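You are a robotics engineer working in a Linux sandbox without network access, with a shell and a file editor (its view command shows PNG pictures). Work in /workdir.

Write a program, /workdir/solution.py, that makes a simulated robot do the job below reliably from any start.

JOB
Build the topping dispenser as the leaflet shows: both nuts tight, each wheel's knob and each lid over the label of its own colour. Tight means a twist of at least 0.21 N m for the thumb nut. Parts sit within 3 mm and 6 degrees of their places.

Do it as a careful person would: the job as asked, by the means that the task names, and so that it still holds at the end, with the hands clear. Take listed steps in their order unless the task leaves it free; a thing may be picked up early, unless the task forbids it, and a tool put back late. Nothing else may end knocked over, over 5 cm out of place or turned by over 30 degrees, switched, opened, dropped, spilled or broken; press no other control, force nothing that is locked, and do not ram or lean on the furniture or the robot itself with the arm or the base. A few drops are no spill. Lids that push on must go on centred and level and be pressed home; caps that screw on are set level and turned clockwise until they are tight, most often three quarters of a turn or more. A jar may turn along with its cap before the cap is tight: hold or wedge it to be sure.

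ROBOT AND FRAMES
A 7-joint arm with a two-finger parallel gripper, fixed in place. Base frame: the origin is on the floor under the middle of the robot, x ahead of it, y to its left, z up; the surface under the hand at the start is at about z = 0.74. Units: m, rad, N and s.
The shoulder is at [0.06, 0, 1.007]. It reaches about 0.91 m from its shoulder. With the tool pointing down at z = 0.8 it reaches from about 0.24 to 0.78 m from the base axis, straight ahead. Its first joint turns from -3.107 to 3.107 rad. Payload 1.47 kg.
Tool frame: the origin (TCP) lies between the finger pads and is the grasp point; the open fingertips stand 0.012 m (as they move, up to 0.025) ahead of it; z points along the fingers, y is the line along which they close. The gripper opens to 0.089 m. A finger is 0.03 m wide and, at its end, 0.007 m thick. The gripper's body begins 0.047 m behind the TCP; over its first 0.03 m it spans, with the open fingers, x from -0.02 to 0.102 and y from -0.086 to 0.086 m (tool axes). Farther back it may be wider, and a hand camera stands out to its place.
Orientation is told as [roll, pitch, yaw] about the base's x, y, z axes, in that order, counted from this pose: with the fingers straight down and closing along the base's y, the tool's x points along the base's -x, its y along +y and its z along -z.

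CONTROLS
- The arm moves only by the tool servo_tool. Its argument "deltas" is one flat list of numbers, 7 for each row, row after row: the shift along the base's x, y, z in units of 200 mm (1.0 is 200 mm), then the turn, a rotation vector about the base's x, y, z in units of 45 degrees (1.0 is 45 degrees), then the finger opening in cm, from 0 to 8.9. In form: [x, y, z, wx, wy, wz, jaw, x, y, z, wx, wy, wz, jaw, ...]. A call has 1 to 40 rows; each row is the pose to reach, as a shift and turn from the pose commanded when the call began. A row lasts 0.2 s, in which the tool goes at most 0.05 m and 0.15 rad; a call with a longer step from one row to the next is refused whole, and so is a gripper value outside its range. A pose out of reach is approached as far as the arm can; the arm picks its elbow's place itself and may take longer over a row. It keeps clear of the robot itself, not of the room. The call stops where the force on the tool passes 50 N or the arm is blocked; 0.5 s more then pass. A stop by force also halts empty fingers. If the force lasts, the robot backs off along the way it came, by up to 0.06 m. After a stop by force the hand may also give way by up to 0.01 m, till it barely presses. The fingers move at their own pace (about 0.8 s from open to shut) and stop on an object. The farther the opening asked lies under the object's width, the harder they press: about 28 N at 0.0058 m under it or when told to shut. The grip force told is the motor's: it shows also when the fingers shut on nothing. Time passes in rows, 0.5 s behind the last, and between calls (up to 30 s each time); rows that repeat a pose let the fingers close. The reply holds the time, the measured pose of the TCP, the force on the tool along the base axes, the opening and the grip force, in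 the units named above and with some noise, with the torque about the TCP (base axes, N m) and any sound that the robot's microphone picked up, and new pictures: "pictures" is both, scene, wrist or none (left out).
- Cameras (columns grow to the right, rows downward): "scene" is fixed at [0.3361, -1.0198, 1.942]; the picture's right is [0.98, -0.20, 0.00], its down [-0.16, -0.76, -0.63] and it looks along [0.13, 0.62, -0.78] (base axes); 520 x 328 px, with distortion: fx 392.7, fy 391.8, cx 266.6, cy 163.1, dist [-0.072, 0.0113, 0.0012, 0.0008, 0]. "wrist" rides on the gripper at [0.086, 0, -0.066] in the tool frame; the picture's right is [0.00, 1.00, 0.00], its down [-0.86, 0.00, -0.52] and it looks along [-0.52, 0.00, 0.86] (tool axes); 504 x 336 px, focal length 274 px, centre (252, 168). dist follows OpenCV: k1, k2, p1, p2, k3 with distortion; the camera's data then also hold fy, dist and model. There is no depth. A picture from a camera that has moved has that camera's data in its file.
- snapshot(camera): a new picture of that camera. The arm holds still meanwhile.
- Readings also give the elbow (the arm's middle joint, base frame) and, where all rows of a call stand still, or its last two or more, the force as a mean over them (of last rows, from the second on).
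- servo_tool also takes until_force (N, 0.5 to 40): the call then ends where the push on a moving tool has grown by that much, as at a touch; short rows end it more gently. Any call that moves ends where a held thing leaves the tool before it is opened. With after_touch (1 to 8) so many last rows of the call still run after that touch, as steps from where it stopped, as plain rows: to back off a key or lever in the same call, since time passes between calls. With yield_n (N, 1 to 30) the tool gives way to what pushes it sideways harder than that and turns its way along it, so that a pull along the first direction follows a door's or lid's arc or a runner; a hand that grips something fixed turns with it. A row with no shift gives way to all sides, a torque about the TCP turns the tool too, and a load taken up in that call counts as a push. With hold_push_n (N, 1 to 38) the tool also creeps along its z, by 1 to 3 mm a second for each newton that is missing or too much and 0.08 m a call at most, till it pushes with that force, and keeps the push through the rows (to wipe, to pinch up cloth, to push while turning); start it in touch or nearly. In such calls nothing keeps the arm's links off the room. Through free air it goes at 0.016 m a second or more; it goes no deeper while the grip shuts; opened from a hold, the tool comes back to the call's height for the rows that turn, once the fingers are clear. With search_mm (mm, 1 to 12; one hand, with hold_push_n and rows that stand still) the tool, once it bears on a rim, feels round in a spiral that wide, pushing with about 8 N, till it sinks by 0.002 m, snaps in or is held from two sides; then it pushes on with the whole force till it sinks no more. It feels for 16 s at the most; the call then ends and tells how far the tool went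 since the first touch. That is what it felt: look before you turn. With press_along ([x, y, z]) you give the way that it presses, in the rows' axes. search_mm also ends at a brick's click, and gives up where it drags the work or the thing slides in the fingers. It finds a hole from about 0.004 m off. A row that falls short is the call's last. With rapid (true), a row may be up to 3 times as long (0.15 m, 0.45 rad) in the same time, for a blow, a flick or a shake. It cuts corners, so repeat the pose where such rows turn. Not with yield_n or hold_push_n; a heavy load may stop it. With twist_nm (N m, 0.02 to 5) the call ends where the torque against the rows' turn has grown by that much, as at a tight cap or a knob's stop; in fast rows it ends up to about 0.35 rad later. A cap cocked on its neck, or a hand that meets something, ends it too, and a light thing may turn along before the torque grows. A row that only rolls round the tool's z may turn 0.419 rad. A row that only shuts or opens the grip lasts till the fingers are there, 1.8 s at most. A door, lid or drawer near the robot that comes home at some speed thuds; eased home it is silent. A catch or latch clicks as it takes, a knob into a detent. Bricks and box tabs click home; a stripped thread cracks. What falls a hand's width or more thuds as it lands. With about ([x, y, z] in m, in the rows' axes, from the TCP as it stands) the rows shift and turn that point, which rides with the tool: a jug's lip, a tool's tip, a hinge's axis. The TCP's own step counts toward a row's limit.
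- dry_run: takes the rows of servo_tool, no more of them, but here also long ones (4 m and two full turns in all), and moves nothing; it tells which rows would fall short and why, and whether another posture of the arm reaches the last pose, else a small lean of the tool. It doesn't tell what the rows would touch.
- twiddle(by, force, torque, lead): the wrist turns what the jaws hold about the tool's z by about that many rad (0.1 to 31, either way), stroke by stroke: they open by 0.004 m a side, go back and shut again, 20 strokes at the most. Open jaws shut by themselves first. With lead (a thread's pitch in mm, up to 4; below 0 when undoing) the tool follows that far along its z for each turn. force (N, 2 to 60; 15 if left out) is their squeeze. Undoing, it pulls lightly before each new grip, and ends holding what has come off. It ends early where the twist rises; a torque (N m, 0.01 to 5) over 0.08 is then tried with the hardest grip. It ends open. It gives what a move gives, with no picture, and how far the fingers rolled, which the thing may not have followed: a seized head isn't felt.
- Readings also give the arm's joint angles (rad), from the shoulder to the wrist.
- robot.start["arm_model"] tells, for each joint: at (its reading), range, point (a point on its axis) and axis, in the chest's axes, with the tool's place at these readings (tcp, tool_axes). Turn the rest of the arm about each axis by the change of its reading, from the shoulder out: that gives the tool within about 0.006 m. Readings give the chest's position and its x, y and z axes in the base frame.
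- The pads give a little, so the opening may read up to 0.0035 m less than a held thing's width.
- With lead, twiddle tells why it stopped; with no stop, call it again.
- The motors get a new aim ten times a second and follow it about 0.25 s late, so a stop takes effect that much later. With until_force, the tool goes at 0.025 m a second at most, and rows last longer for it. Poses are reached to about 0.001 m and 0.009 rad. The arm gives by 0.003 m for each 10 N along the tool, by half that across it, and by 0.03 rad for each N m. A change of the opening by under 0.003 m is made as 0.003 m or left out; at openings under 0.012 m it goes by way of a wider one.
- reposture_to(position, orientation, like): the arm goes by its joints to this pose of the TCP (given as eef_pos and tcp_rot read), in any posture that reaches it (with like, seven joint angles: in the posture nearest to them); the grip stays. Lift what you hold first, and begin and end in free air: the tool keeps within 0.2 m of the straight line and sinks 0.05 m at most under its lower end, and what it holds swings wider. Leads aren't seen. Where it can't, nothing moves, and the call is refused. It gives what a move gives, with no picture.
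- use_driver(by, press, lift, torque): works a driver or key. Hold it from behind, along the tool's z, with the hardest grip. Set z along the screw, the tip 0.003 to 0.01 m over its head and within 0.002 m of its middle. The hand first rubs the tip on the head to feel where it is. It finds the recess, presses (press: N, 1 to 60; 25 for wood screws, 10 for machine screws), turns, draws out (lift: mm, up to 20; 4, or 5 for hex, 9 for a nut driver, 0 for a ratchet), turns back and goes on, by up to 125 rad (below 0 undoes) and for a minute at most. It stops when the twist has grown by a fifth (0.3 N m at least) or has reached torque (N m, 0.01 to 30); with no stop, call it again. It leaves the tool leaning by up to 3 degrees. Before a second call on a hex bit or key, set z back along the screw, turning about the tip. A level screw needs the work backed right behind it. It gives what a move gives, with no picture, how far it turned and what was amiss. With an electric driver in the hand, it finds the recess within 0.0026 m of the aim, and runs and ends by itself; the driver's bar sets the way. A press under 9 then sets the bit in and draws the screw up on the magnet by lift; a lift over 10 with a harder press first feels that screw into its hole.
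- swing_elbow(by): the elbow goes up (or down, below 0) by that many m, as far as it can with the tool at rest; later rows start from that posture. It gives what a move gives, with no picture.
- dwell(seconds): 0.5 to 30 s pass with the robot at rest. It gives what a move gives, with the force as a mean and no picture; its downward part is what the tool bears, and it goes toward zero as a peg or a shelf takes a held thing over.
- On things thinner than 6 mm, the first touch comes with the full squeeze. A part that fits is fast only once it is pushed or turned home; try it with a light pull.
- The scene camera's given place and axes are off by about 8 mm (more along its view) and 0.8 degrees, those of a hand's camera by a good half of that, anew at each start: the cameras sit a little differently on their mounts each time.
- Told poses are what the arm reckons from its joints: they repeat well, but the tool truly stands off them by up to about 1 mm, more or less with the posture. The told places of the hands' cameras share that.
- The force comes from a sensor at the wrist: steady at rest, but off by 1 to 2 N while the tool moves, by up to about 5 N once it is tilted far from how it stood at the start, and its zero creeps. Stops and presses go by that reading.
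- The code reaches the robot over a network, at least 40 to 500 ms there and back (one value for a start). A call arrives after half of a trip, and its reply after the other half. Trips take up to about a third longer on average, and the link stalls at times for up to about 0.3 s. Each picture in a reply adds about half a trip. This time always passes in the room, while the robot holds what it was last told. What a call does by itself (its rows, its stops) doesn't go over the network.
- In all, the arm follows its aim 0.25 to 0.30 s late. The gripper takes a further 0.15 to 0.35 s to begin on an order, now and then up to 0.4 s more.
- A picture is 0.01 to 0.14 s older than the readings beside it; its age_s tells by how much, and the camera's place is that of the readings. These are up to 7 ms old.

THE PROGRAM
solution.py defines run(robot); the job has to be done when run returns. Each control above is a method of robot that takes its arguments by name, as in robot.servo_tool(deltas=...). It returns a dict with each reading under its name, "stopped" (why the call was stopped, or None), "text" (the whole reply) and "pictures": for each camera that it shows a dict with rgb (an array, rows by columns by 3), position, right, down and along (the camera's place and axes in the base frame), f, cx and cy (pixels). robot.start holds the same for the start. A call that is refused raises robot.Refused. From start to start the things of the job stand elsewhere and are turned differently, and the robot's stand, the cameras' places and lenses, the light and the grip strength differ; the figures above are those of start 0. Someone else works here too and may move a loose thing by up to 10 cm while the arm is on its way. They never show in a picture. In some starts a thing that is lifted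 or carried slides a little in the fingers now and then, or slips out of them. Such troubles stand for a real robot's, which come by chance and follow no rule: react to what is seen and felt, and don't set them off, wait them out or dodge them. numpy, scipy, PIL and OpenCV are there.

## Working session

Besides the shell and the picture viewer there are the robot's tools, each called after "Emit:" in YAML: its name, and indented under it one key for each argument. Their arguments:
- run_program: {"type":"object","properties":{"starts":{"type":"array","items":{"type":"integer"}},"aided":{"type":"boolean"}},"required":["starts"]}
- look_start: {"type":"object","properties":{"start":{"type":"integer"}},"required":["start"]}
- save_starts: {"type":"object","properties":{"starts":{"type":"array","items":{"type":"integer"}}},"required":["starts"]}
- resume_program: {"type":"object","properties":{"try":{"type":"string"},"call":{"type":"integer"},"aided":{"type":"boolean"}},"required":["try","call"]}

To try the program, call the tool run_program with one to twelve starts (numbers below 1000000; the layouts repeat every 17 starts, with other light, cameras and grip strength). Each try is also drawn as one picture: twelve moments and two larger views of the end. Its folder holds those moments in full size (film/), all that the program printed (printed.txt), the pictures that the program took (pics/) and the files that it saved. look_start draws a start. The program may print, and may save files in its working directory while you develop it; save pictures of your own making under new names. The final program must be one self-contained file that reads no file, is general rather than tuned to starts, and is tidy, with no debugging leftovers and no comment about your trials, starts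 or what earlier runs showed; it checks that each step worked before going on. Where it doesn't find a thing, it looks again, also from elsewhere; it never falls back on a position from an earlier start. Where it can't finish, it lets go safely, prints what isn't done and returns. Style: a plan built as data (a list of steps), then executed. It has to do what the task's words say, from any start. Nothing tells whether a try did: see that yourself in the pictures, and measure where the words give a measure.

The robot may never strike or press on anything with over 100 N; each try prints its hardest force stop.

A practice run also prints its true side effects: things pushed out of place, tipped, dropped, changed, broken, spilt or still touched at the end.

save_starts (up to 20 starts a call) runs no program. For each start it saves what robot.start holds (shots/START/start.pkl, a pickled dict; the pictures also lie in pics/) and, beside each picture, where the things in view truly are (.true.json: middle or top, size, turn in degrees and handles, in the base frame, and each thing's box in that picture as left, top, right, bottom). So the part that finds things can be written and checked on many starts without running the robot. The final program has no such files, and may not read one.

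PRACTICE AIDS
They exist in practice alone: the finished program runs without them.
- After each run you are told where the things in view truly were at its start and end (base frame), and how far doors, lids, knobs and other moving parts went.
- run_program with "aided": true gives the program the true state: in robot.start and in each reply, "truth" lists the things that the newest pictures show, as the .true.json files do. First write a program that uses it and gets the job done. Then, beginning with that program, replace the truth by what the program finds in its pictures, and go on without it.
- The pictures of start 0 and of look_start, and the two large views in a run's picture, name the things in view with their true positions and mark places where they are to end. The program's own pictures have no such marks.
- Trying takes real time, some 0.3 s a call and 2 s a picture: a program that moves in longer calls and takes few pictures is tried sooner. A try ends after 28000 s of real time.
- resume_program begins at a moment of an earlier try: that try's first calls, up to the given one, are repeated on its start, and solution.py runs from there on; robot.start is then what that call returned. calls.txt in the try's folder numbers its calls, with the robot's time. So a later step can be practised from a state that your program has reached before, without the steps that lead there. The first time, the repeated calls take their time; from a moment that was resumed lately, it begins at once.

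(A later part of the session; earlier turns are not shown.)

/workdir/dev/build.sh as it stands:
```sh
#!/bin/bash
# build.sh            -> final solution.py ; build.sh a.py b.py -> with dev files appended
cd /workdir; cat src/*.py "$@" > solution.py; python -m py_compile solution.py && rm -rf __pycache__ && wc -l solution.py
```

```bash
cd /workdir && cat src/60_planner.py
```

```text
# ---------------------------------------------------------------- choosing grasps and ways

ELBOW_ROOM, LEAST_ELBOW_ROOM = 0.05, 0.017
READY_HEIGHT = 0.37


@dataclass(frozen=True)
class Seat:
    """Where a part belongs, in mm in the stand's frame."""
    kind: Kind
    x: int
    z: float
    y: float = MIDLINE

    def __str__(self):
        side = "" if self.kind.count == 1 else "left " if self.x < 0 else "right " if self.x > 0 else "middle "
        return f"the {side}{self.kind.name}"

    def pose(self, stand):
        return stand.pose @ flat(self.x * MM, self.y * MM, self.z * MM)

    def releases(self, stand):
        """The poses in which the part may be let go."""
        yaws = 2 * np.pi * steps(self.kind.symmetry)
        return self.pose(stand) @ np.array([flat(z=self.kind.drop * MM, yaw=yaw) for yaw in yaws])

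    def holds(self, thing, stand):
        """Whether the thing sits here, as far as the camera can tell."""
        place = self.pose(stand)
        offset = thing.middle - carry(place, self.kind.shape.middle)
        yaw = wrap(heading((inverse(place) @ thing.pose)[:, 0]) * self.kind.symmetry) / self.kind.symmetry
        level = abs(offset[2]) < 3.3 * MM if self.kind is WHEEL else abs(offset[2]) < 2.4 * MM and tilt(thing.pose) < 4 * DEG
        return level and length(offset[:2]) < 3.3 * MM and (self.kind is NUT or abs(yaw) < 4 * DEG)

    def takes(self, thing):
        return thing.kind is self.kind and thing.station in (None, self.x)


@dataclass
class Shift:
    """Brings a thing to one of the places, with the tool starting at this pose: held in the grasp, or else dragged."""
    thing: Thing
    places: list
    tool: np.ndarray
    grasp: Grasp = None


def cheapest(costs, count):
    return [i for i in np.argsort(costs)[:count] if np.isfinite(costs[i])]


class Planner:
    """Finds grasps, parking places and routes that keep the hand and the arm clear of things."""

    def __init__(self, arm, scene, seats):
        self.arm, self.scene, self.seats = arm, scene, seats
        self.whim, self.chance, self.balked = 0.0, np.random.default_rng(0), []

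    def clearance(self, centres, radii, things, reach):
        """For each row of spheres, their least gap to the table and to the things within reach."""
        gaps = centres[..., 2] - self.scene.table
        for thing in things:
            low, high = thing.points.min(0), thing.points.max(0)
            close = np.maximum(low - centres, centres - high).max(-1) < radii + reach
            gaps[close] = np.minimum(gaps[close], thing.distance(centres[close]))
        return (gaps - radii).min(1)

    def forearm_room(self, wrists, elbows, things):
        centres = wrists[:, None] + np.linspace(0, 0.7, 6)[:, None] * (elbows - wrists)[:, None]
        return self.clearance(centres, 0.075, things, 2 * ELBOW_ROOM)

    def elbow_room(self, tools, things):
        """For each pose of the tool, the least gap round the forearm, with the elbow up."""
        posture = self.arm.links(tools)
        return self.forearm_room(posture.wrist, posture.elbow, things)

    def rehearsed(self, poses, things, angles=None):
        """The least gap round the forearm as the joints follow the poses, from these angles or from where they stand."""
        return self.forearm_room(*self.arm.joints.forearms(self.arm.angles if angles is None else angles, poses), things).min()

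    def ready(self, goal, swing=1.0):
        """An upright pose high above everything, swung round toward the goal, from which to go there."""
        bearing, radius, _, spin, *_ = self.arm.ends(goal, goal)[1]
        radius, spin = np.clip(radius, 0.4, 0.55), np.clip(spin, -140 * DEG, 140 * DEG)
        return self.arm.pose_at(swing * bearing, radius, self.scene.table + READY_HEIGHT, spin)

    def approachable(self, tools, things, least=LEAST_ELBOW_ROOM):
        """Whether the forearm stays clear as the hand comes down to the first pose and goes on through the others."""
        if self.elbow_room(np.array(tools), things).min() > 2 * ELBOW_ROOM:
            return True
        ready, hover = self.ready(tools[0]), backed_off(tools[0])
        corners = ready, *self.arm.drawn_in([shifted(hover, (ready[2, 3] - hover[2, 3]) * UP)]), hover, *tools
        way = [pose for a, b in itertools.pairwise(corners) for pose in self.arm.line(a, b, 0.04)]
        return self.rehearsed(way, things, self.arm.usual_angles(ready)) > least

    def room(self, tools, opening, things, load=()):
        """For each pose of the tool, the least gap round the hand, the forearm and the load's points."""
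        spheres = np.vstack([hand_spheres(opening), *(np.r_[point, 0] for point in load)])
        centres = spheres[:, :3] @ tools[:, :3, :3].transpose(0, 2, 1) + tools[:, None, :3, 3]
        return np.minimum(self.clearance(centres, spheres[:, 3], things, 0.03), self.elbow_room(tools, things))

    def strain(self, tools, width, things):
        """How awkward it is to come to each of these poses from above and grip; infinite where it cannot be done.

        After a failure the whim adds some chance, so that another way gets tried.
        """
        posture, raised = self.arm.links(tools), self.arm.links(frame(0.2 * UP) @ tools)
        stretch, lean = posture.stretch, np.arccos(np.clip(-tools[:, 2, 2], -1, 1))
        spin = np.maximum(np.abs(posture.spin), np.abs(raised.spin))
        fine = ((stretch < Arm.STRETCH) & (stretch > np.minimum(0.16 + 0.4 * lean, 0.34) - 0.1 * self.whim)
                & (posture.bend > Arm.BEND) & (lean < Arm.LEAN) & (spin < Arm.SPIN))
        room = np.where(fine, 1.0, 0.0)
        for back, up in ((0, 0), (0.02, 0), (0.045, 0), (HOVER, 0), (HOVER, 0.06), (HOVER, 0.12)):
            way = frame(up * UP) @ backed_off(tools[room > 1.5 * MM], back)
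            room[room > 1.5 * MM] = np.minimum(room[room > 1.5 * MM], self.room(way, width + PLAY, things))
        strain = (np.maximum(1 - room / (7 * MM), 0) + 20 * np.maximum(stretch - 0.62, 0) + 3 * np.maximum(0.3 - stretch, 0)
                  + 0.03 * spin + np.maximum(spin - 2.6, 0) + np.maximum(np.abs(posture.spin - raised.spin) - 1, 0)
                  + np.maximum(1 - self.elbow_room(tools, things) / ELBOW_ROOM, 0)
                  + lean + 3 * posture.askew ** 2 + self.whim * self.chance.random(len(tools)))
        return np.where(room > 1.5 * MM, strain, np.inf)

    def misgivings(self, tools):
        """What speaks against each pose because the hand has met something there before; twice rules it out."""
        times = np.zeros(len(tools))
        for balked in self.balked:
            apart = np.linalg.norm((tools - balked)[:, :3] @ (0, 0, fingertip(NARROW), 1), axis=1)
            times += (apart < 0.02) & (np.abs(tools[:, :3, 1] @ balked[:3, 1]) > 0.9)
        return np.where(times < 2, times, np.inf)

    def costs(self, kind, pose, things, onward=0.0):
        """The cost of each of a kind's grasps for a part at this pose, with the cost of what is to follow."""
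        widths, tools = np.array([grasp.width for grasp in kind.grasps]), pose @ np.array([grasp.tool for grasp in kind.grasps])
        costs = np.array([grasp.cost for grasp in kind.grasps]) + self.misgivings(tools) + onward
        for width in set(widths):
            chosen = (widths == width) & np.isfinite(costs)
            costs[chosen] += self.strain(tools[chosen], width, things)
        return costs

    def before(self, seat):
        """The dispenser as it will be when the seat's turn comes."""
        stand = self.scene.stand
        return [stand, *(Thing(each.kind, each.pose(stand)) for each in self.seats[:self.seats.index(seat)])]

    def seats_for(self, thing):
        return [seat for seat in self.seats if seat.takes(thing) and seat not in self.scene.filled]

    def seating_costs(self, seat):
        """The cost of ending in the seat with each grasp."""
        turned, things = seat.releases(self.scene.stand), self.before(seat)
        return np.array([self.strain(turned @ grasp.tool, grasp.width, things).min() if grasp.upright else np.inf
                         for grasp in seat.kind.grasps])

    @staticmethod
    def leans(kind, lying):
        """How far the hand leans in each grasp of a part that lies so; infinite where it would meet the table."""
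        def lean(grasp):
            tool, spheres = lying @ grasp.tool, hand_spheres(grasp.width + PLAY)
            clear = (carry(tool, spheres[:, :3])[:, 2] - spheres[:, 3]).min() > 1.5 * MM
            return np.pi - tilt(tool) if clear and np.pi - tilt(tool) < Arm.LEAN else np.inf

        return np.array([lean(grasp) for grasp in kind.grasps])

    def choices(self, thing, things, onward=0.0, least=LEAST_ELBOW_ROOM):
        """The grasps in which the thing can be taken where it lies, each behind its cost, the cheapest first."""
        costs = self.costs(thing.kind, thing.pose, things, onward)
        return ((costs[i], thing.kind.grasps[i]) for i in cheapest(costs, 40)
                if self.approachable([thing.pose @ thing.kind.grasps[i].tool], things, least))

    def best_grasp(self, thing, onward=0.0):
        return next(self.choices(thing, self.scene.without(thing), onward), (np.inf, None))

    # ---- getting at parts that cannot be taken as they lie

    def gets_cut_off(self, thing):
        """Whether the dispenser will keep the hand from the thing, or crowd the forearm, when its turn comes."""
        things = self.scene.without(*self.scene.loose()) + self.before(self.seats_for(thing)[-1])
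        return not any(self.choices(thing, things, least=LEAST_ELBOW_ROOM + 8 * MM))

    def parking_places(self, thing, lying, others, lean):
        """Poses for the thing, lying so on bare table; first the roomiest, and the handiest for a hand that leans so far."""
        chart = self.scene.chart
        edge = ndimage.distance_transform_edt(self.scene.bare) * Chart.CELL
        free = np.minimum(6 * edge, ndimage.distance_transform_edt(~self.scene.covered(others)) * Chart.CELL)
        spots = chart.places(8 * np.argwhere(free[::8, ::8] > 0.025)[:, ::-1])
        poses = np.tile([flat(z=self.scene.table, yaw=2 * np.pi * part) for part in steps(18)], (len(spots), 1, 1))
        poses[:, :2, 3] = np.repeat(spots, 18, 0)
        outline = np.unique(carry(lying, thing.kind.shape.filling)[:, :2].round(3), axis=0)
        cells = chart.cells(outline @ poses[:, :2, :2].transpose(0, 2, 1) + poses[:, None, :2, 3])
        gap = free[cells[..., 1], cells[..., 0]].min(1)
        radius, way = (np.linalg.norm(poses[:, :2, 3] - point[:2], axis=1) for point in (self.arm.shoulder, thing.middle))
        handy = np.interp(lean, (20 * DEG, 50 * DEG), (0.57, 0.68))
        order = np.argsort(3 * np.abs(radius - handy) + 0.8 * way - 15 * np.minimum(gap, 0.06))
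        return poses[order[gap[order] > 10 * MM]] @ lying

    def stages(self, thing):
        """The ways to let the thing go that bring it nearer to standing upright, and last the way that it lies."""
        stages, inward = [thing.kind.lying(np.eye(3))], (self.arm.shoulder - thing.middle)[:2] @ thing.pose[:2, :3]
        for choices, height in thing.kind.stages:
            if tilt(choices[0]) < tilt(thing.pose) - 25 * DEG:
                stages += [thing.kind.lying(each, height) for each in sorted(choices, key=lambda each: abs(each[0] @ inward))]
        if tilt(thing.pose) > 50 * DEG:
            stages.append(thing.kind.lying(thing.pose[:3, :3], MM))
        return stages

    def parking(self, thing, others, avoid):
        """A grasp and a place from where the thing can be taken to its seat, or else be stood up."""
        kind, seats = thing.kind, self.seats_for(thing)
        future = [*others, *self.before(seats[-1])]
        stages = [(lying, self.leans(kind, lying)) for lying in self.stages(thing)] if any(self.choices(thing, others)) else ()
        for lying, leans in stages:
            further = [other_leans for other, other_leans in stages if tilt(other) < tilt(lying) - 25 * DEG]
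            later = np.min(further, 0) if tilt(lying) > 62 * DEG else 0.0 if tilt(lying) else self.seating_costs(seats[0])
            later = later + np.array([grasp.cost for grasp in kind.grasps])
            firsts = [(cost - leans[kind.grasps.index(grasp)], grasp)
                      for cost, grasp in itertools.islice(self.choices(thing, others, leans), 10)]
            seconds = [(later[i], kind.grasps[i]) for i in cheapest(later + leans, 12)]
            if not (firsts and seconds):
                continue
            places = self.parking_places(thing, lying, [*others, *avoid], np.pi - tilt(lying @ firsts[0][1].tool))
            for batch in (places[i:i + 200] for i in range(0, len(places), 200)):
                costs = self.strains(firsts, batch, others)
                fine = np.isfinite(costs).any(0)
                costs[:, fine] += self.strains(seconds, batch[fine], future).min(0)
                if np.isfinite(costs).any():
                    which = costs.min(1).argmin()
                    grasp = firsts[which][1]
                    return Shift(thing, batch[cheapest(costs[which], 60)], thing.pose @ grasp.tool, grasp)
        return None

    def strains(self, choices, places, things):
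        return np.array([cost + self.strain(places @ grasp.tool, grasp.width, things) for cost, grasp in choices])

    def refuge(self, thing, tool, width, origin):
        """Places to put down a thing that is held with the tool at this pose in its frame; at worst where it came from."""
        others = self.scene.without(thing)
        stages = [(attitude, height) for choices, height in thing.kind.stages for attitude in choices
                  if np.pi - tilt(attitude @ tool[:3, :3]) < Arm.LEAN]
        for lying in itertools.starmap(thing.kind.lying, [(np.eye(3), 0), *stages, (thing.pose[:3, :3], 0)]):
            places = self.parking_places(thing, lying, others, np.pi - tilt(lying @ tool))[:1500]
            costs = self.strain(places @ tool, width, others) + np.arange(len(places)) / 1000
            if np.isfinite(costs).any():
                return places[cheapest(costs, 60)]
        return [origin]

    def handiest(self, places, tool, things):
        """The first of the places for the held part at which the forearm stays clear, given how the elbow will drift."""
        def room(place):
            way = self.arm.arc(self.arm.aim, place @ tool)
            wrists, elbows = self.arm.joints.forearms(self.arm.angles, way)
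            return self.forearm_room(wrists[-4:], elbows[-4:], things).min()

        for place in places:
            if room(place) > 0.03:
                return place
        return max(places, key=room)

    def slides(self, thing, others, avoid):
        """Shifts over the table that bring the thing to where it can be gripped, the shortest first."""
        def can_be_gripped(part):
            return any(self.choices(part, others, useful))

        inward, jam = heading(self.arm.shoulder - thing.middle), min(thing.gap(others), 6 * MM) - 2 * MM
        along, useful = heading(thing.pose[:, 0]), np.min([self.leans(thing.kind, lying) for lying in self.stages(thing)], 0)
        if not avoid and can_be_gripped(thing):
            return
        for distance, angle in itertools.product((0.06, 0.1, 0.15, 0.2, 0.27), sorted(range(-165, 181, 15), key=abs)):
            way = distance * turn((along + 15 * DEG * np.round((inward - along) / (15 * DEG)) + angle * DEG) * UP)[:, 0]
            path = [Thing(thing.kind, shifted(thing.pose, part * way)) for part in steps(distance / 0.015)]
            column, row = self.scene.chart.cells(path[-1].middle)
            if (self.scene.area[row, column] and all(each.gap(others) > jam for each in path) and path[-1].gap(avoid) > 0
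                    and all(map(can_be_gripped, path[-2:]))):
                yield way

    def dragging(self, thing, others, avoid):
        """A drag with the fingertips on top of the thing that brings it to where it can be gripped."""
        tools, offsets = self.on_top_of(thing)
        costs = self.strain(tools, NARROW - PLAY, [thing, *others]) + self.misgivings(tools) + 100 * offsets + 20 * tools[:, 2, 3]
        chosen = cheapest(costs, 120)
        for way in self.slides(thing, others, avoid) if chosen else ():
            total = costs[chosen] + sum(self.strain(frame(part * way) @ tools[chosen], NARROW - PLAY, others) / 4
                                        for part in steps(4))
            for tool in tools[chosen][cheapest(total, 10)]:
                if self.approachable([tool, shifted(tool, -0.02 * UP), shifted(tool, way - 0.02 * UP)], others):
                    return Shift(thing, [shifted(thing.pose, way)], tool)
        return None

    def on_top_of(self, thing):
        """Poses with the fingertips just above the thing, and how far they are from its middle."""
        inward, around = heading(self.arm.shoulder - thing.middle), thing.points - thing.middle
        ways = [turn((inward + angle * DEG) * UP)[:, 0] for angle in range(0, 360, 90)]
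        spots = np.array([spot + height * UP for spot in (np.zeros(3), *(0.6 * (around @ way).max() * way for way in ways))
                          for height in np.arange(0, 0.08, 0.004)])
        tools, fingers = [], hand_spheres(NARROW)[hand_spheres(NARROW)[:, 2] > 0]
        for lean, aside in itertools.product((0, 20, 30, 40, 50, 60, -20), range(-90, 91, 15)):
            rotation = turn((inward + aside * DEG) * UP) @ turn(lean * DEG * LEFT) @ FINGERS_DOWN
            tips = np.r_[fingertip(NARROW) * rotation[:2, 2], (fingers[:, :3] @ rotation[2] - fingers[:, 3]).min()]
            tools += [frame(thing.middle + spot - tips, rotation) for spot in spots]
        tools, offsets = np.array(tools), np.resize(np.linalg.norm(spots[:, :2], axis=1), len(tools))
        close = self.room(frame(-0.016 * UP) @ tools, NARROW, [thing]) < -MM
        return tools[close], offsets[close]

    def remedy(self, thing):
        """A shift of the thing, or of one in its way, that helps toward taking it to its seat; None if there is none."""
        def shift_of(part, away=(), avoid=()):
            others = self.scene.without(part, *away)
            return self.parking(part, others, avoid) or self.dragging(part, others, avoid)

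        around = sorted((other for other in self.scene.loose() if other is not thing), key=lambda other: other.gap([thing]))
        for count in range(min(len(around), 6) + 1):
            shift = shift_of(thing, around[:count])
            if shift and count:
                needed = Thing(HAND, shift.tool), Thing(thing.kind, shift.places[0])
                shift = next(filter(None, (shift_of(other, (), needed) for other in around[count - 1::-1])), None)
                if not shift:
                    break
            if shift:
                return shift
        return None

    # ---- routes

    def gaps(self, poses, things, load=()):
        return self.room(np.array(poses), max(self.arm.opening, self.arm.jaw), things, load)

    def lifted(self, pose):
        """The pose, raised till there is ample room round the hand and the wrist is clear of the robot."""
        poses = self.arm.drawn_in([shifted(pose, rise * UP) for rise in np.arange(0, 0.3, 0.015)])
        poses = poses[self.arm.links(poses).stretch > 0.22]
        return poses[np.argmax(np.minimum(self.gaps(poses, self.scene.things), 0.025))]

    def route(self, goal):
        """For the empty hand: up, across above all loose things and whatever else is on the way, and down."""
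        start, things = self.arm.aim, self.scene.things
        if near(start, goal, 0.12, 5 * DEG) and self.gaps(self.arm.line(start, goal, 0.01), things).min() > 0.012:
            return self.arm.line(start, goal, 0.04)
        for height in max(start[2, 3], goal[2, 3], self.scene.table + 0.145) + np.arange(0, 0.32, 0.02):
            up, over = (shifted(pose, (height - pose[2, 3]) * UP) for pose in (start, goal))
            across = self.arm.arc(up, over)
            if self.gaps(across, things).min() > 0.022:
                break
        return self.with_ends([up, *across], goal)

    def with_ends(self, across, goal):
        """Adds the way straight up to the first pose and straight down from the last, with a halt at the corners."""
        rise, fall = self.arm.line(self.arm.aim, across[0], 0.04), self.arm.line(across[-1], goal, 0.04)
        return ((rise + rise[-1:] if across[0][2, 3] > self.arm.aim[2, 3] + 3 * MM else []) + across[1:]
                + (across[-1:] + fall if across[-1][2, 3] > goal[2, 3] + MM else []))

    def carrying_route(self, goal, thing, load):
        """With a part in hand: low and over bare table for as long as can be, so that a fall does the least harm."""
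        start, things, chart = self.arm.aim, self.scene.without(thing), self.scene.chart
        hazards = self.scene.hazards(things)
        margin = np.clip(self.gaps([goal], things, load)[0] - 4 * MM, 0.01, 0.02)

        def risk(poses):
            points = load @ poses[:, :3, :3].transpose(0, 2, 1) + poses[:, None, :3, 3]
            cells = chart.cells(points)
            harm = hazards[cells[..., 1], cells[..., 0]].mean(1) * (points[..., 2].min(1) - self.scene.table + 0.02)
            return np.linalg.norm(np.diff(poses[:, :3, 3], axis=0), axis=1) @ (harm[1:] + harm[:-1])

        ways = [self.ground_way(corners, goal, load) for corners in self.detours(start[:2, 3], goal[:2, 3])]
        ways = [self.over_things(way, goal, things, load, margin) for way in [ways[0], *sorted(ways[1:], key=risk)[:4]]]
        routes = [self.with_ends(list(way), goal) for way in sorted(ways, key=lambda way: risk(np.array([start, *way, goal])))]
        return max(routes, key=lambda route: min(self.rehearsed(route, things), LEAST_ELBOW_ROOM))

    def detours(self, start, goal):
        """The corners of ways over the table: the straight one, and others that come to the goal from all sides."""
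        shoulder = self.arm.shoulder[:2]
        ways = [[start, start + 0.9 * (goal - start), goal]]
        for angle, far, aside in itertools.product(range(0, 360, 45), (0.11, 0.15), (-0.12, -0.06, 0, 0.06, 0.12)):
            gate = goal + far * (self.scene.stand.pose[:3, :3] @ turn(angle * DEG * UP))[:2, 0]
            corners = [(start + gate) / 2 + aside * unit(gate - start)[::-1] * (1, -1), gate]
            if all(0.28 < length(corner - shoulder) < 0.72 for corner in corners):
                ways.append([start, *corners, goal])
        return ways

    def ground_way(self, corners, goal, load):
        """Poses along the corners with the load just above the table. The hand has done its turning by the last corner."""
        a, b = self.arm.ends(self.arm.aim, goal)
        lengths = np.linalg.norm(np.diff(corners, axis=0), axis=1) + MM
        turned = np.minimum(np.r_[0, np.cumsum(lengths)] / lengths[:-1].sum(), 1)
        stops = [np.r_[heading(out), length(out), (a + part * (b - a))[2:]]
                 for out, part in zip(corners - self.arm.shoulder[:2], turned)]
        stops[-2][3] = np.clip(b[3] + stops[-2][0] - b[0], -3, 3)
        figures = stops[:1]
        for (one, other), distance in zip(itertools.pairwise(stops), lengths):
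            bearing, _, _, spin, *lean = other - one
            count = max(distance / 0.03, length((bearing - spin, *lean)) / 0.135)
            figures += [one + part * (other - one) for part in steps(count)]
        poses = np.array([self.arm.pose_at(*each) for each in figures])
        poses[:, 2, 3] = self.scene.table + 0.035 - (poses[:, 2, :3] @ load.T).min(1)
        return poses

    def over_things(self, poses, goal, things, load, margin):
        """Raises the poses to a way that climbs no sooner and no higher than the things beneath it ask for."""
        rises = np.arange(0, 0.33, 0.015)
        trials = self.arm.drawn_in(np.vstack([frame(rise * UP) @ poses for rise in rises]))
        tight = self.gaps(trials, things, load).reshape(len(rises), -1) < margin
        heights = poses[:, 2, 3] + (tight * (rises[:, None] + rises[1])).max(0)
        heights[0], heights[-1] = self.arm.aim[2, 3], goal[2, 3]
        along = np.r_[0, np.cumsum(np.linalg.norm(np.diff(poses[:, :2, 3], axis=0), axis=1))]
        heights = (heights - 2 * np.maximum(np.abs(along - along[:, None]) - 0.032, 0)).max(1)
        poses = poses.copy()
        poses[:, 2, 3] = np.minimum(np.maximum.accumulate(heights), np.maximum.accumulate(heights[::-1])[::-1])
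        return self.arm.drawn_in(poses)
```

```bash
cd /workdir && cat src/50_scene.py
```

```text
# ---------------------------------------------------------------- what is where

GOOD_FIT, FAIR_FIT, POOR_FIT, CLEARLY_BETTER = 0.5, 0.38, 0.27, 0.08
PLAY, NARROW = 9 * MM, 16 * MM
HOVER, LIFT = 0.07, 0.045
REST_OVERHANG, BRINK = 0.035, 0.07


@dataclass(eq=False)
class Thing:
    """station: where along the stand the label of its colour is, if it has a colour."""
    kind: Kind
    pose: np.ndarray
    station: int = None
    mounted: bool = False

    @property
    def middle(self):
        return carry(self.pose, self.kind.shape.middle)

    @property
    def points(self):
        return carry(self.pose, self.kind.shape.filling)

    def distance(self, points):
        """How far the points are from the thing; below zero inside it."""
        boxes = np.array(self.kind.shape.boxes)
        beyond = np.abs(carry(inverse(self.pose), points)[..., None, :] - boxes[:, 0]) - boxes[:, 1]
        return (np.linalg.norm(np.maximum(beyond, 0), axis=-1) + np.minimum(beyond.max(-1), 0)).min(-1)

    def gap(self, others):
        return min((other.distance(self.points).min() for other in others), default=1.0)

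    def doubles(self, other):
        """Whether the two look alike and lie so close that they must be one and the same."""
        offset = np.abs(carry(inverse(other.pose), self.middle) - other.kind.shape.middle)
        if all(thing.kind.long and not thing.mounted for thing in (self, other)):
            return (offset < (0.15, 0.04, 0.012)).all() and abs(self.pose[:, 0] @ other.pose[:, 0]) > 0.95
        return other.kind is self.kind and length(offset) < 0.02


def outlines(things):
    return [(thing.kind.shape, thing.pose) for thing in things]


def backed_off(tool, by=HOVER):
    """The pose, or each of the poses, drawn back and up without a move toward either finger."""
    way, side, backed = UP - tool[..., :3, 2], tool[..., :3, 1], np.array(tool)
    backed[..., :3, 3] += by * unit(way - side * side[..., 2:])
    return backed


class Scene:
    """The things on the table, found and followed in pictures."""

    def __init__(self):
        self.things, self.filled, self.table, self.stand = [], {}, 0.74, None
        self.grey, self.wood, self.labels = None, None, {}
        self.chart, self.area, self.bare = None, None, None

    def loose(self, kind=None):
        return [thing for thing in self.things if thing.kind in PARTS and kind in (None, thing.kind) and not thing.mounted]

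    def built(self):
        return [thing for thing in self.things if thing.mounted]

    def without(self, *things):
        return [thing for thing in self.things if thing not in things]

    def in_front_of(self, thing, ignore=()):
        """The outlines of whatever is near enough to hide some of the thing."""
        return outlines(other for other in self.without(thing, *ignore) if thing.gap([other]) < 0.1)

    @staticmethod
    def best_views(thing, views, count=5):
        """The views that show the thing most fully, steeply and closely."""
        sights = np.array([view.pose[:3, 3] - thing.middle for view in views])
        worth = np.sqrt([view.sees(thing.points).mean() for view in views]) * sights[:, 2] / (sights ** 2).sum(1)
        return [views[i] for i in np.argsort(-worth)[:count] if worth[i] > 0.3 * worth.max()]

    def fit(self, thing, views, doubt, tries=(frame(),), reaches=(4, 3, 2, 2), ignore=(), count=5):
        """The best pose for the thing near where it is held to be, and how well that fits (0..1)."""
        views, others = self.best_views(thing, views, count), self.in_front_of(thing, ignore)
        return max((refine(thing.kind.shape, thing.pose @ start, views, others, doubt, reaches) for start in tries),
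                   key=lambda result: result[1])

    def sightings(self, chart, kind, ignore=(), least=GOOD_FIT):
        """Things of this kind that the chart shows, apart from the known ones, the surest first."""
        tries = [frame()]
        if kind is GRATE:
            tries = [flat(x=x * MM) for x in (0, -5.5, 5.5, -11, 11)]
        elif kind in (CHUTE, HOPPER, LID):
            tries.append(flat(yaw=90 * DEG))
        doubt = spread(4, 5, 6, 4) if kind is BRIDGE else spread(3, 0, 0, 5)
        rated, known = [], self.without(*ignore)
        for lying in kind.laid:
            for score, pose in chart.matches(kind.shape, lying, kind.symmetry, kind.count + 6):
                thing = Thing(kind, pose)
                if thing.gap(known) > -4 * MM and not any(map(thing.doubles, known)):
                    thing.pose, share = self.fit(thing, chart.views, doubt, tries, (5, 4, 3, 2, 2), ignore)
                    share -= 0 if kind is STAND else self.off_colour(thing, chart.views)
                    rated.append((score + share, share, thing))
        found = []
        for _, share, thing in sorted(rated, key=lambda entry: -entry[0]):
            if share > least and thing.gap(found) > -4 * MM:
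                thing.station = self.station_of(thing, chart.views)
                found.append(thing)
        return found

    def rummage(self, kind, views, centre, reach, rises):
        """Guesses at a stray part near the centre, lying any way at one of these heights over the table."""
        reach += np.linalg.norm(kind.shape.filling - kind.shape.middle, axis=1).max()
        chart = Chart(views, centre - reach, centre + reach, self.table, self.things)
        matches = [match for attitude in kind.fallen for match in chart.matches(kind.shape, kind.lying(attitude), 1, 3, rises)]
        standing, guesses = chart.matches(kind.shape, kind.lying(np.eye(3)), kind.symmetry, 5, rises[:1]), []
        for _, pose in standing + sorted(matches, key=lambda match: -match[0])[:300]:
            thing = Thing(kind, pose)
            rivals = sum(length(thing.middle - guess.middle) < 0.04 for guess in guesses)
            if len(guesses) < 50 and rivals < 30 and self.overlap(thing) < 10 * MM:
                guesses.append(thing)
        return guesses

    def weigh(self, guesses, views):
        """Fits the guesses to the views, anew if they sink into the table. Returns pairs of merit and thing, the best first."""
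        fits = []
        for guess in guesses:
            pose, share = self.fit(guess, views, spread(4, 5, 12, 8), reaches=(7, 5, 4, 3, 2, 2), count=7)
            fits.append((share, Thing(guess.kind, pose)))
            sunk = self.table - carry(pose, guess.kind.shape.filling)[:, 2].min()
            if sunk > 2 * MM:
                pose, share = self.fit(Thing(guess.kind, shifted(pose, sunk * UP)), views, spread(3, 0, 2, 4), count=7)
                fits.append((share, Thing(guess.kind, pose)))
        rated = [(share - self.oddness(thing, views) - self.off_colour(thing, views), thing)
                 for share, thing in fits if self.overlap(thing) < 7 * MM]
        return sorted(rated, key=lambda pair: -pair[0])

    def oddness(self, thing, views):
        """How much speaks against a pose: the thing sinks into something, rests on nothing or is hardly in view."""
        sunk = max(self.overlap(thing) - 2 * MM, 0) * (thing.kind is not WHEEL)
        afloat = min(thing.points[:, 2].min() - self.table, thing.gap(self.things)) > 3 * MM
        return 40 * sunk + 0.04 * afloat + 0.5 * max(1 - self.shown(thing, views), 0)

    def settle(self, thing, views):
        """Sets a thing that all but stands on the table exactly so, and reads its colour."""
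        lean = abs(np.arcsin(thing.pose[2, 1])) if thing.kind is WHEEL else tilt(thing.pose)
        level = flat(*thing.middle[:2], self.table, heading(thing.pose[:, 1]) - 90 * DEG) @ thing.kind.lying(np.eye(3))
        standing = Thing(thing.kind, level)
        if lean < (1.5 if thing.kind.long else 6) * DEG and abs(standing.middle[2] - thing.middle[2]) < 2.5 * MM:
            thing.pose = self.fit(standing, views, spread(2, 0, 0, 3))[0]
        thing.station = self.station_of(thing, views)

    def overlap(self, thing):
        """How deep the thing would lie in the table, the stand or another thing; hollow things take in others."""
        def depth(inner, outer):
            hollow = outer.kind in (NUT, CHUTE, WHEEL, HOPPER) or outer.kind is TRAY and outer.mounted
            return 1.0 if inner.doubles(outer) else -inner.gap([outer]) - hollow * (4 if inner.kind is BRIDGE else 20) * MM

        x, y, z = carry(inverse(self.stand.pose), thing.points).T
        ground = BASE_HEIGHT * MM * ((np.abs(x) < 0.16) & (np.abs(y) < 0.05))
        return max((ground - z).max(), *(max(depth(thing, other), depth(other, thing)) for other in self.things))

    def tint(self, thing, patch, views):
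        """Which way and how far a patch's colour leaves grey; glare weakens it but does not turn it."""
        points = carry(thing.pose, thing.kind.shape.tones[patch])
        colours = np.vstack([self.grey, *(view.colours(points) + 1 for view in self.best_views(thing, views, 8))]) / self.grey
        return (colours / colours.mean(1, keepdims=True) - 1).mean(0)

    def station_of(self, thing, views):
        if "colour" not in thing.kind.shape.tones:
            return None
        tint = self.tint(thing, "colour", views)
        return max(STATIONS, key=lambda x: tint @ unit(self.labels[x]))

    def off_colour(self, thing, views):
        """How much the colours speak against the thing: tinted where it should be grey, pale, or light at its dark end."""
        tones = thing.kind.shape.tones
        if "grey" in tones:
            return np.clip(2 * (length(self.tint(thing, "grey", views)) - (0.11 if thing.kind is NUT else 0.18)), 0, 0.3)
        if "colour" in tones:
            label = self.labels[self.station_of(thing, views)]
            return np.clip(0.5 - self.tint(thing, "colour", views) @ label / (label @ label), 0, 0.3)
        if "dark" in tones:
            dark, clear = (np.vstack([view.colours(carry(thing.pose, tones[patch])) for view in views])
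                           for patch in ("dark", "clear"))
            return 0.2 * (dark.sum() * len(clear) > 0.85 * clear.sum() * len(dark))
        return 0.0

    def calibrate(self, views, rough, upward):
        """Finds the stand's pose and the camera's true place together, and reads the labels. Returns how well that fits.

        The rough pose may be back to front, and off in height by about so many mm.
        """
        def fit(start):
            def place(x):
                return [inverse(view.told @ frame(x[6:9], turn(x[9:]))) @ nudged(start, x[:6], start[:3, 3]) for view in views]

            x, share = fit_edges([(view, STAND.shape, ()) for view in views], place,
                                 np.r_[spread(10, upward, 0, 3), spread(6, 6, 0.6, 0.6)], (14, 10, 7, 5, 3, 2, 2, 1.5))
            return share, nudged(start, x[:6], start[:3, 3]), frame(x[6:9], turn(x[9:]))

        best, self.stand.pose, views[0].eye.error = max(fit(rough), fit(rough @ flat(yaw=np.pi)), key=lambda result: result[0])
        self.table = self.stand.pose[2, 3]
        around = [(x * MM, y * MM, 0) for x in range(-200, 201, 20) for y in (-80, 85, 110, 135)]
        self.grey, self.wood = (np.median(np.vstack([view.colours(carry(self.stand.pose, points)) for view in views]), 0)
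                                for points in (STAND.shape.tones["grey"], around))
        self.labels = {x: self.tint(self.stand, x, views) for x in STATIONS}
        return best

    def chart_of(self, views, centre, reach):
        """A chart of as much of the square round the centre as the views look down on."""
        below = np.array([view.on_level(view.centre[None], self.table)[0] for view in views])
        return Chart(views, np.maximum(centre - reach, below.min(0) - 0.36), np.minimum(centre + reach, below.max(0) + 0.36),
                     self.table)

    def find_leaflet(self, views):
        """Looks behind the stand for a leaning sheet with a white border."""
        def whiteness(patch):
            points = LEAFLET.shape.tones[patch] @ poses[:, :3, :3].transpose(0, 2, 1) + poses[:, None, :3, 3]
            white, shown = sum(np.array([view.sample(view.open_sight * (view.rgb[..., 2] > least), points).sum(1)
                                         for least in (min(1.6 * self.wood[2], 220), -1)]) for view in views)
            return white / (shown + 10)

        grid = itertools.product(np.arange(-0.3, 0.3, 0.02), np.arange(0.1, 0.45, 0.01), np.arange(-30, 31, 3) * DEG)
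        poses = self.stand.pose @ np.array([flat(x, y, 0, yaw) for x, y, yaw in grid]) @ LEAFLET.laid[0]
        pose, share = max((refine(LEAFLET.shape, poses[i], views, (), spread(15, 2, 1, 2), (12, 8, 4, 2))
                           for i in np.argsort(whiteness("beside") - whiteness("paper"))[:6]), key=lambda result: result[1])
        if share > FAIR_FIT:
            self.things.append(Thing(LEAFLET, pose))

    def take_stock(self, views):
        """Lists all the things that the views show round the stand, and notes where the table is bare."""
        self.chart = self.chart_of(views, self.stand.middle, 0.8)
        self.things = [self.stand]
        self.find_leaflet(views)
        for kind in PARTS:
            for thing in self.sightings(self.chart, kind):
                if thing.station in self.lacking(kind):
                    self.things.append(thing)
        self.chart.layers.clear()
        points = np.vstack([thing.points for thing in self.things if thing.kind is not LEAFLET])
        self.area = self.chart.hull(points)
        self.bare = self.chart.bare(self.wood) | self.covered(self.loose(), 6 * MM)
        self.bare &= self.area & ~self.covered(self.loose(BRIDGE), REST_OVERHANG)

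    def covered(self, things, margin=0.0):
        cells = np.zeros(self.chart.size[::-1], bool)
        for thing in things:
            cells |= self.chart.hull(thing.points)
        return ndimage.distance_transform_edt(~cells) * Chart.CELL <= margin

    def hazards(self, things):
        """A map of how bad it would be for a part to fall there. The table may end where the area in use does."""
        hazards = np.where(self.bare, 1.0, 2.0) + 0.3 * ndimage.distance_transform_edt(~self.area)
        hazards += 6 * np.maximum(1 - ndimage.distance_transform_edt(self.area) * Chart.CELL / BRINK, 0)
        behind = carry(self.stand.pose, list(itertools.product((-0.17, 0.17), (0, 0.25), (0,))))
        hazards[self.chart.hull(behind)] += 3
        for thing in things:
            harm = 4 if thing is self.stand else 10 if thing.mounted else min(1 + 40 * np.ptp(thing.points[:, 2]), 10)
            hazards = np.maximum(hazards, harm * self.covered([thing], 0.015))
        return hazards

    def lacking(self, kind):
        """The stations of the parts of this kind that are not accounted for; None for each one without a colour."""
        known = [thing.station for thing in self.things if thing.kind is kind]
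        return [x for x in STATIONS if x not in known] if "colour" in kind.shape.tones else [None] * (kind.count - len(known))

    def missing(self):
        return [kind for kind in PARTS if self.lacking(kind)]

    @staticmethod
    def shown(thing, views, others=()):
        """How well the views show the thing's place; from 1 up, that is well enough to judge by."""
        return sum(view.sees(thing.points, others).mean() * view.steepness(thing.middle) for view in views) / 1.2

    def gone(self, thing, views):
        """Whether the views show the thing's place well, and the thing is not there."""
        return self.shown(thing, views, self.in_front_of(thing)) > 1 and self.fit(thing, views, spread(1, 1, 1, 1))[1] < FAIR_FIT

    def move_dispenser(self, change):
        for thing in self.built():
            thing.pose = change @ thing.pose

    def fit_dispenser(self, views):
        """How the stand and all on it have moved, with how well that fits: if they have hardly moved, and if shoved."""
        pairs = [(view, thing, self.in_front_of(thing)) for view in views for thing in self.built()]
        pivot = views[0].tool[:3, 3]
        for doubt, reaches in ((spread(1, 0, 0, 0.1), (4, 3, 2, 2)), (spread(8, 0, 0, 3), (16, 12, 8, 5, 3, 2, 2))):
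            step, share = fit_edges([(view, thing.kind.shape, others) for view, thing, others in pairs],
                                    lambda x: [inverse(view.pose) @ nudged(thing.pose, x, pivot) for view, thing, _ in pairs],
                                    doubt, reaches)
            yield nudged(frame(), step, pivot), share

    def follow_dispenser(self, views):
        """Corrects the place of the stand and of all that is mounted on it. Returns how well they fit the views."""
        stayed, shoved = self.fit_dispenser(views)
        change, share = shoved if shoved[1] > stayed[1] + CLEARLY_BETTER else stayed
        if share < POOR_FIT:
            raise Trouble("the stand is not where it was")
        self.move_dispenser(change)
        return share

    def review(self, views):
        """Finds the stand again if it has been moved, and forgets the loose things that are no longer in their places."""
        if self.gone(self.stand, views):
            chart = self.chart_of(views, self.stand.middle, 0.35)
            for stand in self.sightings(chart, STAND, self.things, FAIR_FIT)[:1]:
                self.move_dispenser(stand.pose @ inverse(self.stand.pose))
        if self.shown(self.stand, views) > 1:
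            (_, stayed), (change, shoved) = self.fit_dispenser(self.best_views(self.stand, views))
            if shoved > max(stayed + CLEARLY_BETTER, FAIR_FIT):
                self.move_dispenser(change)
        self.things = self.without(*(thing for thing in self.loose() if self.gone(thing, views)))
```

```bash
cd /workdir && awk 'length>130' src/*.py; python dev/arity.py; dev/build.sh dev/wrap.py dev/trace.py; ps aux --sort=-rss | head -5 | cut -c1-150; df -h /workdir | tail -1
```

```text
ARITY 1249 self.chart.layers.clear()
unused ['run']
unknown set()
undefined set()
2331 solution.py
USER       PID %CPU %MEM    VSZ   RSS TTY      STAT START   TIME COMMAND
root         1  0.3  0.3  66708 14600 ?        S<Ll Jan03   2:46 /process_api --firecracker-init --addr 0.0.0.0:2024 --max-ws-buffer-size 32768 --bloc
agent    12290  0.0  0.1   7112  4212 ?        R    09:29   0:00 ps aux --sort=-rss
agent      718  0.0  0.0   6544  4052 ?        Ss   Jan03   0:00 bash /dev/fd/3
/dev/vda        252G  8.9G   73G  11% /
```

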